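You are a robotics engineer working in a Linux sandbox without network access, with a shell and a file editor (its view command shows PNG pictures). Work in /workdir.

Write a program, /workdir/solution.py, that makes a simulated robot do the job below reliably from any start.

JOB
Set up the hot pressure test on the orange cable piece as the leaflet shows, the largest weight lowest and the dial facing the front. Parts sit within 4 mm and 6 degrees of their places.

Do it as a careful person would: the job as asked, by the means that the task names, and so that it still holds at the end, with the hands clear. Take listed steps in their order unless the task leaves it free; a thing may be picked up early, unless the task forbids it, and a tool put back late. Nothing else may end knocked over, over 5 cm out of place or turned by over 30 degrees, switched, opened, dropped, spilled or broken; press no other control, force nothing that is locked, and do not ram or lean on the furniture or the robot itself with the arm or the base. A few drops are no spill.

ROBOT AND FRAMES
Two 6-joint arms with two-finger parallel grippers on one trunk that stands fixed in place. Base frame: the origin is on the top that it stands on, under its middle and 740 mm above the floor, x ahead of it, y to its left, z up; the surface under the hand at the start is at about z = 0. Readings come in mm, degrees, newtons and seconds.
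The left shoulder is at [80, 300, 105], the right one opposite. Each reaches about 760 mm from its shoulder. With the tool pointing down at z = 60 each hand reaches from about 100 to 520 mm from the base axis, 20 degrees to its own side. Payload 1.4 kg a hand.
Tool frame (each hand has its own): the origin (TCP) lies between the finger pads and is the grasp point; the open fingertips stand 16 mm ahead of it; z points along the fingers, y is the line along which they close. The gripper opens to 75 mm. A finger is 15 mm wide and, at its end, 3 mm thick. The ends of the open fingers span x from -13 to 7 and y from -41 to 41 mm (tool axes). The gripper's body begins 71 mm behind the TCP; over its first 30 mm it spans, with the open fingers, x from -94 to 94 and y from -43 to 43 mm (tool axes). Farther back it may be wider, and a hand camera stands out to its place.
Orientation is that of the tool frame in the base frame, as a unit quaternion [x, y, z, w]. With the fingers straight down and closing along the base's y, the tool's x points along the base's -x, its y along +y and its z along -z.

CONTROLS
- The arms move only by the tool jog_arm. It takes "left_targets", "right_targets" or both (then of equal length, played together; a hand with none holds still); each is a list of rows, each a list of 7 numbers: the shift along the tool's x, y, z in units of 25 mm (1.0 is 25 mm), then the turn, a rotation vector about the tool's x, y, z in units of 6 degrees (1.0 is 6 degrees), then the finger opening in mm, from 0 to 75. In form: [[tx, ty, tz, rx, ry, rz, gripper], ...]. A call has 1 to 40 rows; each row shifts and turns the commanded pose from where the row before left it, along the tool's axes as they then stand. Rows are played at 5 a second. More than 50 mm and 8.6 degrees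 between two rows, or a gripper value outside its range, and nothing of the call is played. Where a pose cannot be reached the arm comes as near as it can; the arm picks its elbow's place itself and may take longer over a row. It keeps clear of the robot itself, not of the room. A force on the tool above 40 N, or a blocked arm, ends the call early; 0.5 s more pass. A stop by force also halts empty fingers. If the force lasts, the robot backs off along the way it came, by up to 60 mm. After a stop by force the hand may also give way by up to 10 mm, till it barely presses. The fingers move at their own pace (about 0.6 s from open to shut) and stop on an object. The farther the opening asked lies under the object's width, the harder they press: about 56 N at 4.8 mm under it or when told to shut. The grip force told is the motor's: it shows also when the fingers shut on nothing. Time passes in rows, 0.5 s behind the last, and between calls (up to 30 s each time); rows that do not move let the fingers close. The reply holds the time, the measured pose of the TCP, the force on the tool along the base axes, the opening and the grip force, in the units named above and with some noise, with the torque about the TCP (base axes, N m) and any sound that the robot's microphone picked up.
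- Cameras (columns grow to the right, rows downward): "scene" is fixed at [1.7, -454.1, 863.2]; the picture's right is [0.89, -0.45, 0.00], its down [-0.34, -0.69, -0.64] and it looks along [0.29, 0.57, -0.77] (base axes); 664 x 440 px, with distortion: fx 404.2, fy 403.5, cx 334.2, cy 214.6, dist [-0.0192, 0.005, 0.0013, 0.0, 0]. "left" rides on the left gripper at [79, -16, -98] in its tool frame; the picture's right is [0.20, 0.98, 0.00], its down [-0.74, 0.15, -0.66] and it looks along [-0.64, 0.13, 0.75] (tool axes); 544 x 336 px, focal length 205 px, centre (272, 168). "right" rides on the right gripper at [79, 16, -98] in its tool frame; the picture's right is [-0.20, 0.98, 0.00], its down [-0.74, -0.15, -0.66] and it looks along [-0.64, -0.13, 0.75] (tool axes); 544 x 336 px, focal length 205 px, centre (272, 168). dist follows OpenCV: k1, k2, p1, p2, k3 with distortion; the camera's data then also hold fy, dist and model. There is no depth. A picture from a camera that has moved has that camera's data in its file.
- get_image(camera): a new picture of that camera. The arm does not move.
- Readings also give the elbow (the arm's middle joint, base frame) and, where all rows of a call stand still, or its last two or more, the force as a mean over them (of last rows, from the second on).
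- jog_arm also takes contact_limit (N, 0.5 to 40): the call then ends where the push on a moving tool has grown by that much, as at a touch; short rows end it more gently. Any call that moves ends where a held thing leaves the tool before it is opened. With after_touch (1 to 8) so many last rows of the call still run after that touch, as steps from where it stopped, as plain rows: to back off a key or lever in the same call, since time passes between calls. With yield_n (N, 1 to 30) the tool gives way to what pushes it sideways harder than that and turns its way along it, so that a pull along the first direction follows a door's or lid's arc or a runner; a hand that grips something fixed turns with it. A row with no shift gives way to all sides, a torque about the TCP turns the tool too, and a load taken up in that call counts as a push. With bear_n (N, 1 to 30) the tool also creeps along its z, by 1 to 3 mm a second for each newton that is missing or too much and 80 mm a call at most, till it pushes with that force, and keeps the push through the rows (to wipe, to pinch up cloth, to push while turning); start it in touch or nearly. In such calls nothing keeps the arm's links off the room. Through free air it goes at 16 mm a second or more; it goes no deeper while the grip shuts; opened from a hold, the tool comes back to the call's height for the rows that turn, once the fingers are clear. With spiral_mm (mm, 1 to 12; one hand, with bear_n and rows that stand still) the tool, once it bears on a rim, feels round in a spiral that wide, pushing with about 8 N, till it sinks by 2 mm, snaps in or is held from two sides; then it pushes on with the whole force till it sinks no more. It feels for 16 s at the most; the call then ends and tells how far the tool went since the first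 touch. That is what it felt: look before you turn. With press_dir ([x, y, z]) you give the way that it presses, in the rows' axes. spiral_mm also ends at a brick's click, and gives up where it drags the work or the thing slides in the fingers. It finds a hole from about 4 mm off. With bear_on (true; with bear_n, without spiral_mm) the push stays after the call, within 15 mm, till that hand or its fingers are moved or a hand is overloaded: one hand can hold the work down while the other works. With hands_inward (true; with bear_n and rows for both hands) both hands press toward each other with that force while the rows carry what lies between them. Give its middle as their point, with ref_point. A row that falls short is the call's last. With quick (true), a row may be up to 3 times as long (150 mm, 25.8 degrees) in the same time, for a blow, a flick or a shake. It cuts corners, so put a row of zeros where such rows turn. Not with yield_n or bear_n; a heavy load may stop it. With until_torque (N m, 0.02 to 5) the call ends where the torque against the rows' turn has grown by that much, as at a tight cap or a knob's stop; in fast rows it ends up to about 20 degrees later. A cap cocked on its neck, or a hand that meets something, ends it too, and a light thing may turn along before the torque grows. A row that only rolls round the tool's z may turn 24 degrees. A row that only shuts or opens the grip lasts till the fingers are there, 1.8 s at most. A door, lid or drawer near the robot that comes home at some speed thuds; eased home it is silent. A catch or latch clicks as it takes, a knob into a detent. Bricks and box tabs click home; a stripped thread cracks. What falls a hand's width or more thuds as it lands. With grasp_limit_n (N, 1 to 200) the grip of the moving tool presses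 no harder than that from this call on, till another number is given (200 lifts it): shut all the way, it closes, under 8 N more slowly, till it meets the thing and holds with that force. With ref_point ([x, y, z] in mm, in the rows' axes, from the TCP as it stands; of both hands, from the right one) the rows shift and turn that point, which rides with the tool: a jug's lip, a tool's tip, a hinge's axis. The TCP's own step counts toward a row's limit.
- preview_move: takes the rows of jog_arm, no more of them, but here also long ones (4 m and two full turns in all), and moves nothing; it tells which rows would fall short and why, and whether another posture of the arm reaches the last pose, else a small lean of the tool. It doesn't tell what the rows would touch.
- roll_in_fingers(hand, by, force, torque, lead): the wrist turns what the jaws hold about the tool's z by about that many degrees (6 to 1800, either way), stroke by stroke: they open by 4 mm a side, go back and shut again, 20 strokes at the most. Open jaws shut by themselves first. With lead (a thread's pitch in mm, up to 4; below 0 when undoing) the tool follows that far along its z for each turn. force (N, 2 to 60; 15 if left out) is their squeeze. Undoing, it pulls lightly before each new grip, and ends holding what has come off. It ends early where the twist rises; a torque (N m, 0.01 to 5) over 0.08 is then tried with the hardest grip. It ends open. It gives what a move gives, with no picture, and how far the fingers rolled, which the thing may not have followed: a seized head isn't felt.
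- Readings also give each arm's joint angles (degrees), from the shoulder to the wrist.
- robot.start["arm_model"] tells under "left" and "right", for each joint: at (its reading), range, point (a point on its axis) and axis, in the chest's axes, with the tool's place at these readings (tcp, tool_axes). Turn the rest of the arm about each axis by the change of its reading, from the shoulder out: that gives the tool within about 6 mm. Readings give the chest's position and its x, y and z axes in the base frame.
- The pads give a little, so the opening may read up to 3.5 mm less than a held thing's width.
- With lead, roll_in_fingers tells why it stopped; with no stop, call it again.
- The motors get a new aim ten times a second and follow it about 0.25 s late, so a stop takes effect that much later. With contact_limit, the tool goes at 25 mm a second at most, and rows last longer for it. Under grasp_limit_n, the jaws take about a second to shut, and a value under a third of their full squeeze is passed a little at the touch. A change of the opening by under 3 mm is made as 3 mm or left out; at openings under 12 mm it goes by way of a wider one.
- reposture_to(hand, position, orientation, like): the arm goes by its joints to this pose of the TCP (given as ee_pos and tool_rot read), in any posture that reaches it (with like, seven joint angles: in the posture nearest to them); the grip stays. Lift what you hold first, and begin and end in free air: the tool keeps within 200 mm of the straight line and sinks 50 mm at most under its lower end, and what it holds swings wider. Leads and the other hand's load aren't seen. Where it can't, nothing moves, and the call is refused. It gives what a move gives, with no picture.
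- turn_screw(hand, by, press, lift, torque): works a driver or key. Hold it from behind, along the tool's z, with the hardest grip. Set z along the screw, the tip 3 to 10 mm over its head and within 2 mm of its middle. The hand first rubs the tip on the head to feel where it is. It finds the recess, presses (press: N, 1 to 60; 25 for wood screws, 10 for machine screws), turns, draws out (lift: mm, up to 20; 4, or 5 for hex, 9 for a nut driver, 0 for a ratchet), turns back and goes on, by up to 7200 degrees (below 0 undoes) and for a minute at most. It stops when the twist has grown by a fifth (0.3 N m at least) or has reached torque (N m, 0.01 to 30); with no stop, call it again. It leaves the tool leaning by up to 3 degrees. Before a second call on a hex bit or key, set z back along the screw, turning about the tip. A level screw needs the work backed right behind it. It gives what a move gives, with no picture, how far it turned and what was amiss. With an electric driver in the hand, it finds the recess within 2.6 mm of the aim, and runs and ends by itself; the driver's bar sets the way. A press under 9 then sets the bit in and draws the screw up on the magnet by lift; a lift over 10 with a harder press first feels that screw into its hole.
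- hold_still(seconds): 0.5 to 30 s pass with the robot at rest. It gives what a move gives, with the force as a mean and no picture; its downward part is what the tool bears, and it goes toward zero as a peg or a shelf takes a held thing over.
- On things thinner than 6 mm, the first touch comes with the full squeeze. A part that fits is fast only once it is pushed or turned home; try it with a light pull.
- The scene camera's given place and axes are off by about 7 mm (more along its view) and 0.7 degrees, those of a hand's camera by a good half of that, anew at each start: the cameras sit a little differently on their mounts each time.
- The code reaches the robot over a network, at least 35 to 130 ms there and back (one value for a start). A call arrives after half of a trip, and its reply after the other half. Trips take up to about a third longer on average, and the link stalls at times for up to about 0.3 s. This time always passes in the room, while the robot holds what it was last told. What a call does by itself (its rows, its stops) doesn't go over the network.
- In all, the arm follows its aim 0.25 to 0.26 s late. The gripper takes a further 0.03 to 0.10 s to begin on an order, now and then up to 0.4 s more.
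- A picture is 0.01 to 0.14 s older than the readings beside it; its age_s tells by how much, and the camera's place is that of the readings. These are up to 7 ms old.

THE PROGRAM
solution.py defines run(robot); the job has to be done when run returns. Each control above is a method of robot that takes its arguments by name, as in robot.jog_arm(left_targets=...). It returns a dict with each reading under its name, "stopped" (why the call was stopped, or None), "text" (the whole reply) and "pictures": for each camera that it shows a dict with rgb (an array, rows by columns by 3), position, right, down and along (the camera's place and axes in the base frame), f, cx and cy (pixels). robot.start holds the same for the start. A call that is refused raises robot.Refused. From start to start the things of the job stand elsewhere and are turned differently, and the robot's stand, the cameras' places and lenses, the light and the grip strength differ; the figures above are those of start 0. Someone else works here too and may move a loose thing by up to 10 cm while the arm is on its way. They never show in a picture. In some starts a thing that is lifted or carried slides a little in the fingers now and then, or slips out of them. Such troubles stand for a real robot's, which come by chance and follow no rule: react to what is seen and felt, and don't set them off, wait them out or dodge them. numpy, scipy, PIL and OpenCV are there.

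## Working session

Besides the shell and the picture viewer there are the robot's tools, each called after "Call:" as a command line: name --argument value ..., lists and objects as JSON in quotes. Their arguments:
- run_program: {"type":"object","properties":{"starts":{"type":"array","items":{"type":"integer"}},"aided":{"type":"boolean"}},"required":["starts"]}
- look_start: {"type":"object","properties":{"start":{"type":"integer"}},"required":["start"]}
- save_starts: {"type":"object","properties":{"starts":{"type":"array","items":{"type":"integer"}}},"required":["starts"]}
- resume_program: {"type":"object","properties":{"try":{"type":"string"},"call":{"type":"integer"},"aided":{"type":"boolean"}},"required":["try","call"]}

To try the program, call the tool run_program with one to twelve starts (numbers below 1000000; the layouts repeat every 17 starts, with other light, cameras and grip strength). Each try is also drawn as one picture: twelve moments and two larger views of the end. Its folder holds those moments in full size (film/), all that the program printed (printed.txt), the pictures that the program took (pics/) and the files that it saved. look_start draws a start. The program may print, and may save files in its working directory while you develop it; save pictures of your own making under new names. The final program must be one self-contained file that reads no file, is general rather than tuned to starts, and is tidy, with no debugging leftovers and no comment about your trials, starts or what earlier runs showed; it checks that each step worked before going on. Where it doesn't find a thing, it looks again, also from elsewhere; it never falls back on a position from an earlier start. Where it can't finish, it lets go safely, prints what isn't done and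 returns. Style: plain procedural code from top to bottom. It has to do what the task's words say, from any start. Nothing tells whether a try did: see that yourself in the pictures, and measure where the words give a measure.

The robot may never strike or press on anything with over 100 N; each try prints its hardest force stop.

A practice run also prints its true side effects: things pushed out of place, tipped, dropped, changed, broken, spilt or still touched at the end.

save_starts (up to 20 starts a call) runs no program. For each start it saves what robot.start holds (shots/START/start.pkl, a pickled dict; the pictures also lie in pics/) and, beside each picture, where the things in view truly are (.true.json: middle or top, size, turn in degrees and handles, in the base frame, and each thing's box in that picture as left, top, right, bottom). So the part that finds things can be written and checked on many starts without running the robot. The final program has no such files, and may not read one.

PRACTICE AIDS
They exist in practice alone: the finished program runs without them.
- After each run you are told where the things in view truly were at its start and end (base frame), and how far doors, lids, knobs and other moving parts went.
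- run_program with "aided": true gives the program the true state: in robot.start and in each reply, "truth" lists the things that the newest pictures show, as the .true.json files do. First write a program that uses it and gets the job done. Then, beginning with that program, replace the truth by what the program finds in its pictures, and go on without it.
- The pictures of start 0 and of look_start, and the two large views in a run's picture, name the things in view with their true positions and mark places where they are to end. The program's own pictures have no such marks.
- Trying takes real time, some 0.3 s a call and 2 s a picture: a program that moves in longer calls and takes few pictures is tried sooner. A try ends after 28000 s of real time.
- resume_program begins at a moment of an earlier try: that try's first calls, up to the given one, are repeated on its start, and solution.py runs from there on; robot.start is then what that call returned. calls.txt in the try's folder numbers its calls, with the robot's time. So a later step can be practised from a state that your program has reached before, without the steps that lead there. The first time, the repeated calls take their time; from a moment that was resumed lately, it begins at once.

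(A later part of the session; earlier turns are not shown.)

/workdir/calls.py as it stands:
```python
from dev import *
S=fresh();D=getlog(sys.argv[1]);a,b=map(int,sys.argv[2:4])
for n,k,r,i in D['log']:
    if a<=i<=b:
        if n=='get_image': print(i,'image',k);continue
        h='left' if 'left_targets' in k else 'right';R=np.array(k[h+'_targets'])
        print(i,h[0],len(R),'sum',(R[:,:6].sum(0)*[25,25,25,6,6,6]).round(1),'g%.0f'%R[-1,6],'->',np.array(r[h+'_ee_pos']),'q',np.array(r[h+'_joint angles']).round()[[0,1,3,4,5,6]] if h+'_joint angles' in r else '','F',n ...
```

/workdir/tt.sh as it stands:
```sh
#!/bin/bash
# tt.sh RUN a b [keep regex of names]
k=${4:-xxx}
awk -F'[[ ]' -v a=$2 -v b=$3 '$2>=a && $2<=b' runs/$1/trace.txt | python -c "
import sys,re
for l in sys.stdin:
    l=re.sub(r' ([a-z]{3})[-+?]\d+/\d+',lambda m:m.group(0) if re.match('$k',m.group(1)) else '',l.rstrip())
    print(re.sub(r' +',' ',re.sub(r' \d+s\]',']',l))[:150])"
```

View /workdir/v/a.png

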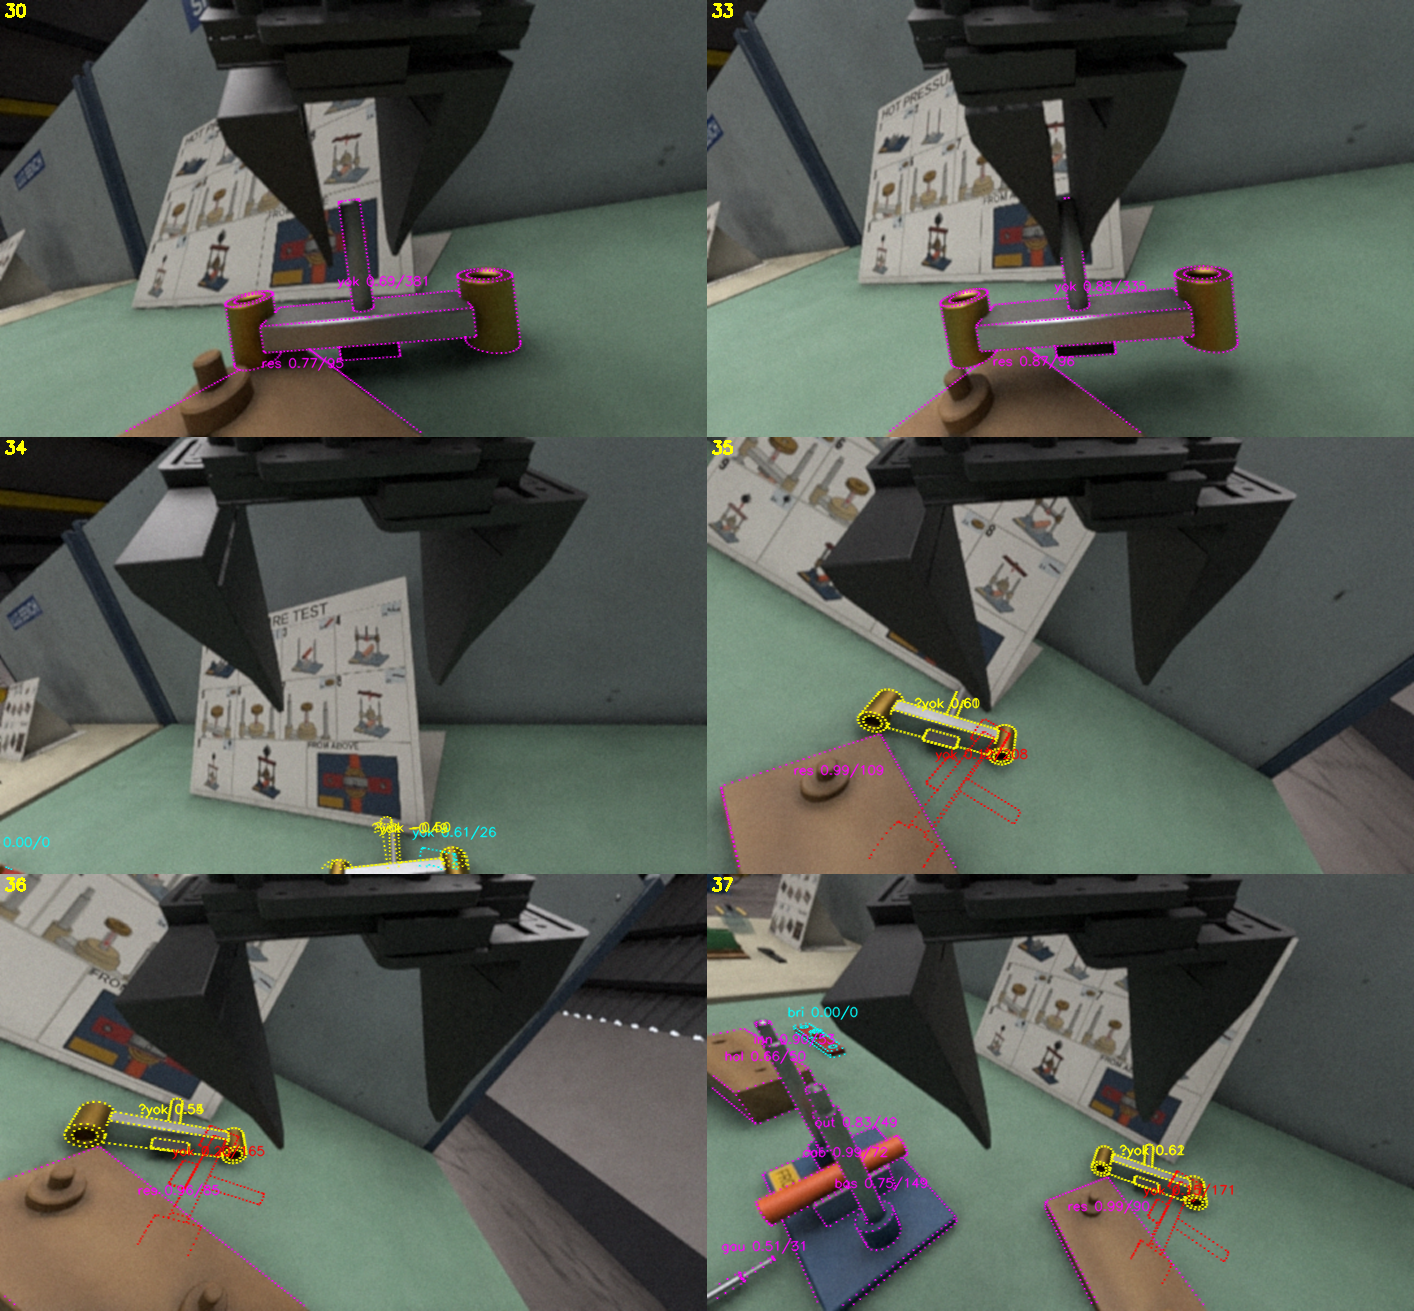

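View /workdir/runs/017_start6/film.png

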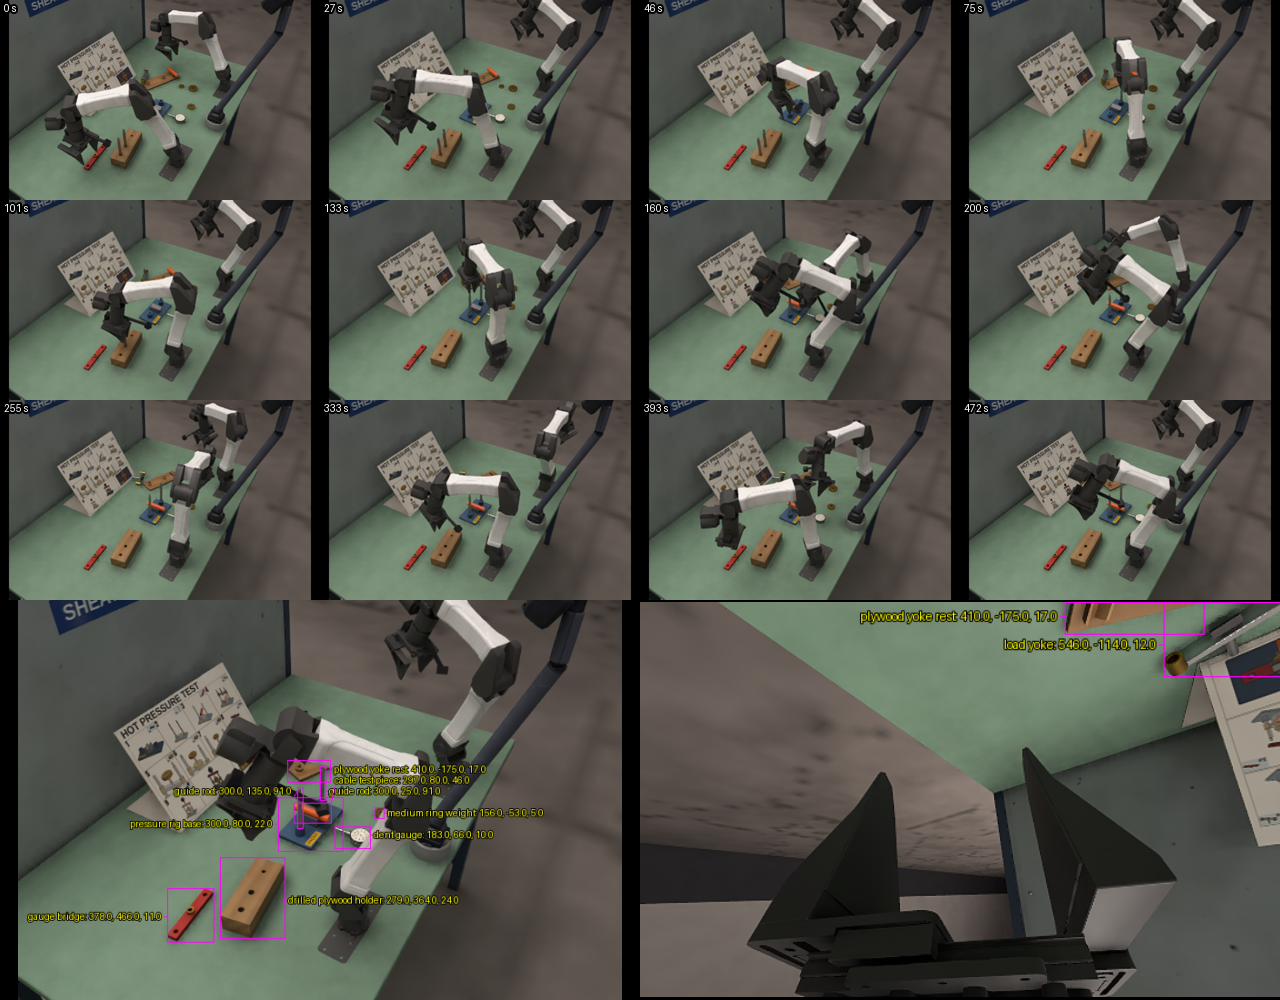

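```bash
cd /workdir && export OMP_NUM_THREADS=1; cat runs/017_start16/printed.txt; ./tt.sh 017_start16 360 430 'gau|bri'; python calls.py 017_start16 378 410 | cut -c1-260
```

```text
The cable did not go in.
The large weight did not go in.
The left arm stopped: stopped in row 5 (left hand): the held thing left the tool; the commanded pose is now the measured one
The gauge slipped out of the fingers.
The left arm stopped: out of reach
The gauge did not go in.
The left arm stopped: out of reach
Not done: gauge not in place.
[362] strayed base [18. 0. 0.] 35.98 9.33 0.7
[362] look 94 l gau+73/214
[362] direct gauge 1506 93.99
[362] plan gauge right 53 base lean 9.35
[366] look 95 r gau+61/236
[366] pick gauge off [-0.7 0.2 0.9 -0.3 -0.6 0.1] to go [-16.3 -0.5 -71.8 -0.9 -0.3 0.2]
[372] direct gauge 1501 94.35
[372] plan gauge left 53 base lean 8.8
[376] look 96 l gau+76/235
[376] pick gauge off [-0.1 0.3 0.1 0.1 -0. 0.3] to go [-12.6 3.9 -81. 1.1 0.5 0. ]
[381] look 97 l gau+55/310
[381] pick gauge off [-0.2 0.3 0.2 -0.1 0.4 0.5] to go [-0.7 0.5 -0.8 -0.3 0.3 -0. ]
[382] gap 52.6 53
[383] PRINT The left arm stopped: stopped in row 5 (left hand): the held thing left the tool; the commanded pose is now the measured one
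[384] PRINT The gauge slipped out of the fingers.
[387] look 98 l gau+76/230
[387] direct gauge 1505 93.89
[387] plan gauge left 53 base lean 9.32
[390] look 99 l gau+77/240
[390] pick gauge off [-0. -0.2 0.2 0. -0.1 0.1] to go [-11.4 -0.9 -68.1 -0.5 -0.5 -0. ]
[395] look 100 l gau+55/313
[395] pick gauge off [-0.4 -0.3 0.4 -0.2 0.1 -0. ] to go [-2.6 -0.3 0.4 -0.2 0.3 -0.2]
[397] gap 52.3 53
[399] look 101 l gau+71/266
[399] insert gauge merit 23.26
[401] look 102 l gau+62/271
[402] watch [145.2 -97.6 193.1] [ 0.4 0.8 -0.5] [ 1. 0.1 -0. ]
[403] strayed gauge [0. 0. 0.] 11.18 -0.8 0.74
[403] look 103 r bri+91/135 gau+74/38
[403] over [ 0.1 0.5 20.5 1.9 2.2 -24.4]
[404] PRINT The left arm stopped: out of reach
[404] PRINT The gauge did not go in.
[405] PRINT The left arm stopped: out of reach
[406] look 104 l bri+90/105 gau?32/100
[406] insert gauge merit -99.0
[406] lay gauge -99.0 [128.2 -98.7 9.6]
[406] lay gauge -10.48 [130. 100. 10.]
[407] seated? outer rod [ 0.4 0.4 -3.6 0. 0.9 0.1]
[407] seated? inner rod [ 0.7 1.1 -2.7 0.2 0.5 -0.1]
[407] seated? cable [ 0.7 0.2 -0.7 -0.5 -0.4 -0.5]
[407] seated? yoke [ 1.3 0.2 -0.2 1.2 -0.4 0.1]
[407] seated? large weight [ 1.4 -0.4 -0.3 -0.5 -0.8 0.2]
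[407] seated? medium weight [ 2.7 -0. -1.7 0. -0.1 0.1]
[407] seated? small weight [ 1.9 -0.8 -1.1 -0.4 -0.6 0. ]
[407] seated? bridge [ 2. 1.5 -0.6 0.6 -1.7 0.3]
[407] PRINT Not done: gauge not in place.
[407] end
378 l 4 sum [-0.2  1.8 23.6 -0.6  0.2 -0.2] g73 -> [ 151.7 -110.1   30.7] q [68. 39. 76. 65. 80. 68.] F [1. 0. 1.] 73.9
379 l 2 sum [-0.5  1.  -2.8  0.2 -0.1  0.1] g73 -> [ 151.8 -109.8   30.8] q [68. 39. 76. 65. 80. 68.] F [0. 0. 0.] 73.9
380 l 2 sum [ 0.2  0.4  1.4 -0.2  0.  -0. ] g73 -> [ 151.1 -108.5   29.1] q [68. 39. 77. 65. 80. 68.] F [-0.  2.  1.] 73.9
381 image {'camera': 'left'}
382 l 4 sum [0. 0. 0. 0. 0. 0.] g0 -> [ 150.8 -108.8   27.9] q [68. 39. 77. 65. 80. 68.] F [1. 1. 2.] 52.6
383 l 5 sum [  4.7  -4.  -36.9   1.   -0.2   0.1] g0 -> [ 151.4 -107.7   52.3] q [68. 38. 72. 71. 80. 68.] F [ 0.  1. -2.] 6.2 stopped in row 5 (left hand): the held thing left the tool; the commanded pose is now the measured one
384 l 4 sum [0. 0. 0. 0. 0. 0.] g0 -> [ 151.9 -107.7   52.3] q [68. 39. 72. 71. 80. 68.] F [1. 0. 0.] 0.0
385 l 9 sum [ -2.2  -1.6 -58.8  -0.4   0.1  -0.2] g0 -> [ 161.7 -108.4  113.6] q [67. 40. 55. 86. 80. 67.] F [-1.  2. -0.] 0.0
386 l 4 sum [0. 0. 0. 0. 0. 0.] g75 -> [ 163.  -107.6  113.2] q [66. 40. 55. 86. 80. 67.] F [-1.  0.  0.] 74.6
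387 image {'camera': 'left'}
388 l 4 sum [0. 0. 0. 0. 0. 0.] g73 -> [ 163.1 -107.6  113.2] q [66. 40. 55. 86. 80. 67.] F [-1.  1.  0.] 74.6
389 l 4 sum [-0.5 -0.6  6.7  1.1  0.3  1.5] g73 -> [ 162.1 -107.6   99.9] q [66. 40. 59. 83. 80. 65.] F [ 1. -4.  1.] 74.6
390 image {'camera': 'left'}
391 l 8 sum [ 0.7  0.9 50.5  0.3 -0.7 -0.1] g73 -> [ 154.1 -110.1   49.5] q [68. 39. 71. 71. 80. 66.] F [ 2. -2.  0.] 74.6
392 l 4 sum [ 0.5  1.5 22.4 -0.3  0.4 -0.2] g73 -> [ 151.1 -108.6   31.5] q [68. 40. 75. 67. 80. 67.] F [1. 0. 0.] 74.6
393 l 2 sum [-0.6 -1.1 -1.8  0.1 -0.  -0. ] g73 -> [ 151.9 -110.    31.5] q [68. 39. 75. 66. 80. 67.] F [ 0. -2.  1.] 74.6
394 l 2 sum [ 1.1  1.1 -0.3 -0.2  0.1  0.1] g73 -> [ 151.  -109.7   31.5] q [68. 39. 75. 66. 80. 67.] F [ 1. -2.  0.] 74.6
395 image {'camera': 'left'}
396 l 2 sum [ 2.9 -0.7 -0.7  0.5  0.3  0.3] g73 -> [ 149.5 -110.4   32.1] q [68. 39. 75. 66. 80. 67.] F [ 2. -2.  0.] 74.6
397 l 4 sum [0. 0. 0. 0. 0. 0.] g0 -> [ 148.7 -108.9   30.7] q [68. 39. 76. 66. 79. 67.] F [ 1. -2. -1.] 52.3
398 l 5 sum [  3.2  -1.1 -32.7   0.4  -0.4  -0. ] g0 -> [ 148.6 -106.2   55.9] q [68. 38. 72. 72. 80. 67.] F [-0. -0. -2.] 52.3
399 image {'camera': 'left'}
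400 l 33 sum [ -88.2   96.  -199.6  -11.2  -89.8   10. ] g0 -> [282.  -21.6 272. ] q [ 78.  -1. 100.  30. 164.  39.] F [-1. -4.  1.] 52.3
401 image {'camera': 'left'}
402 r 16 sum [134.6 183.  167.9 -37.   62.1   4.8] g73 -> [ 227.6 -184.5  157.7] q [ -3.  -2. 117.  84.  48.  23.] F [ 1. -1.  1.] 72.7
403 image {'camera': 'right'}
404 l 14 sum [ 106.7 -105.9   10.5  -13.1    6.2  -36.8] g0 -> [ 300.5 -124.7  236.4] q [ 79.  40.  47.  88. 166. 117.] F [ 0.  3. -2.] 52.3 hed as far as the arm can: row 12 (row 12: the arm would meet the other arm; short by 20.0 mm and 2.0 degrees)
405 l 6 sum [-10.5 -57.7  -8.    3.1   1.6 -14.2] g0 -> [ 304.2 -146.   262.3] q [ 79.  45.  32.  90. 166. 118.] F [-0. -1. -0.] 52.3 oached as far as the arm can: row 4 (row 4: the arm would meet the other arm; short by 9.0 mm and 2.0 degrees)
406 image {'camera': 'left'}
407 r 29 sum [ -66.4  -66.  -208.1   35.3  -53.9  -33.9] g73 -> [ 239.4 -385.   263. ] q [-24. -23.  91.  84.  92.   0.] F [1. 0. 3.] 72.7
```

View /workdir/runs/017_start16/film.png

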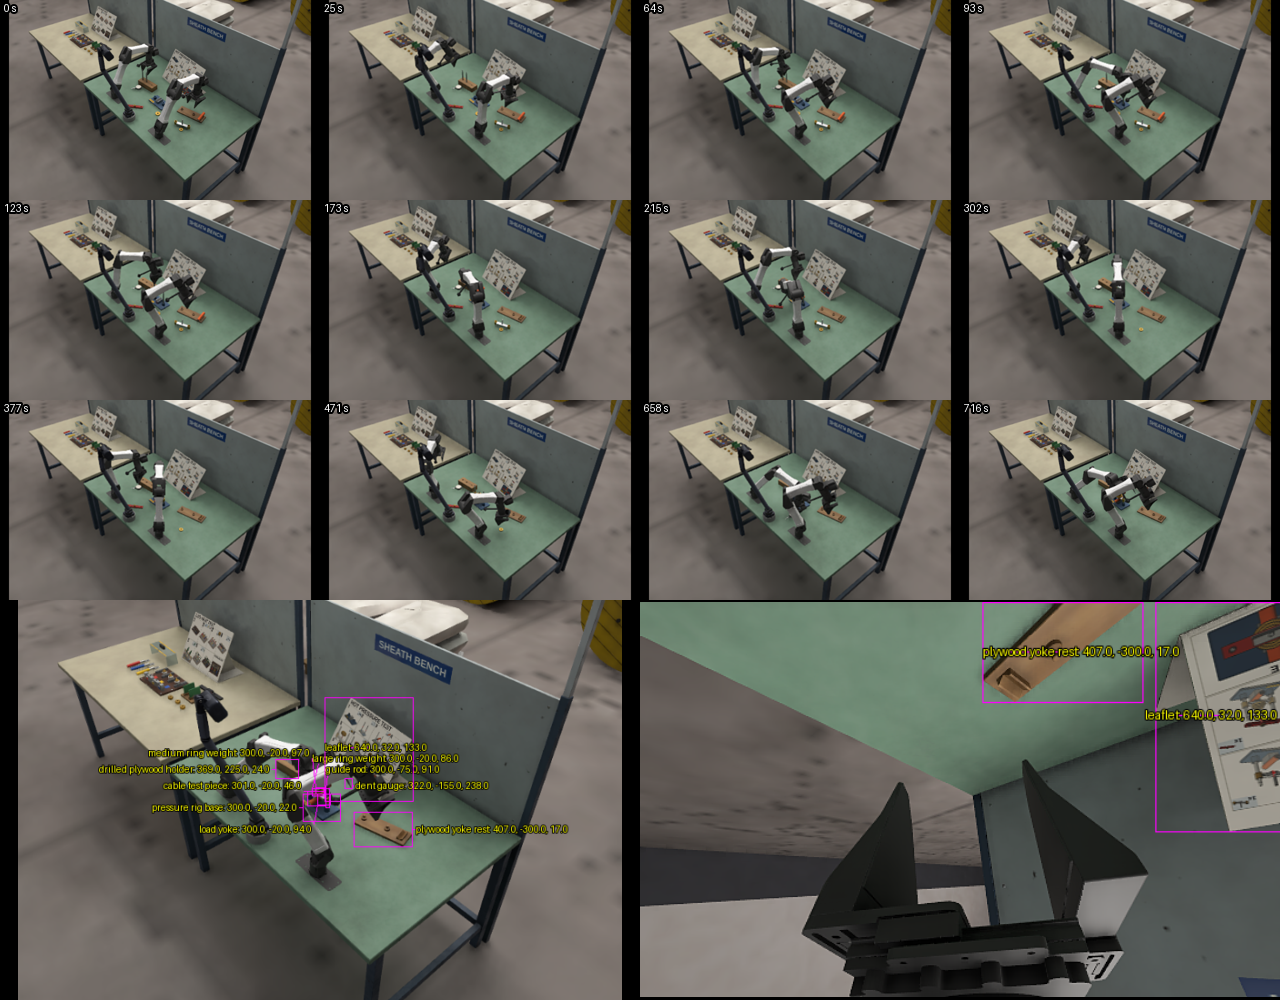

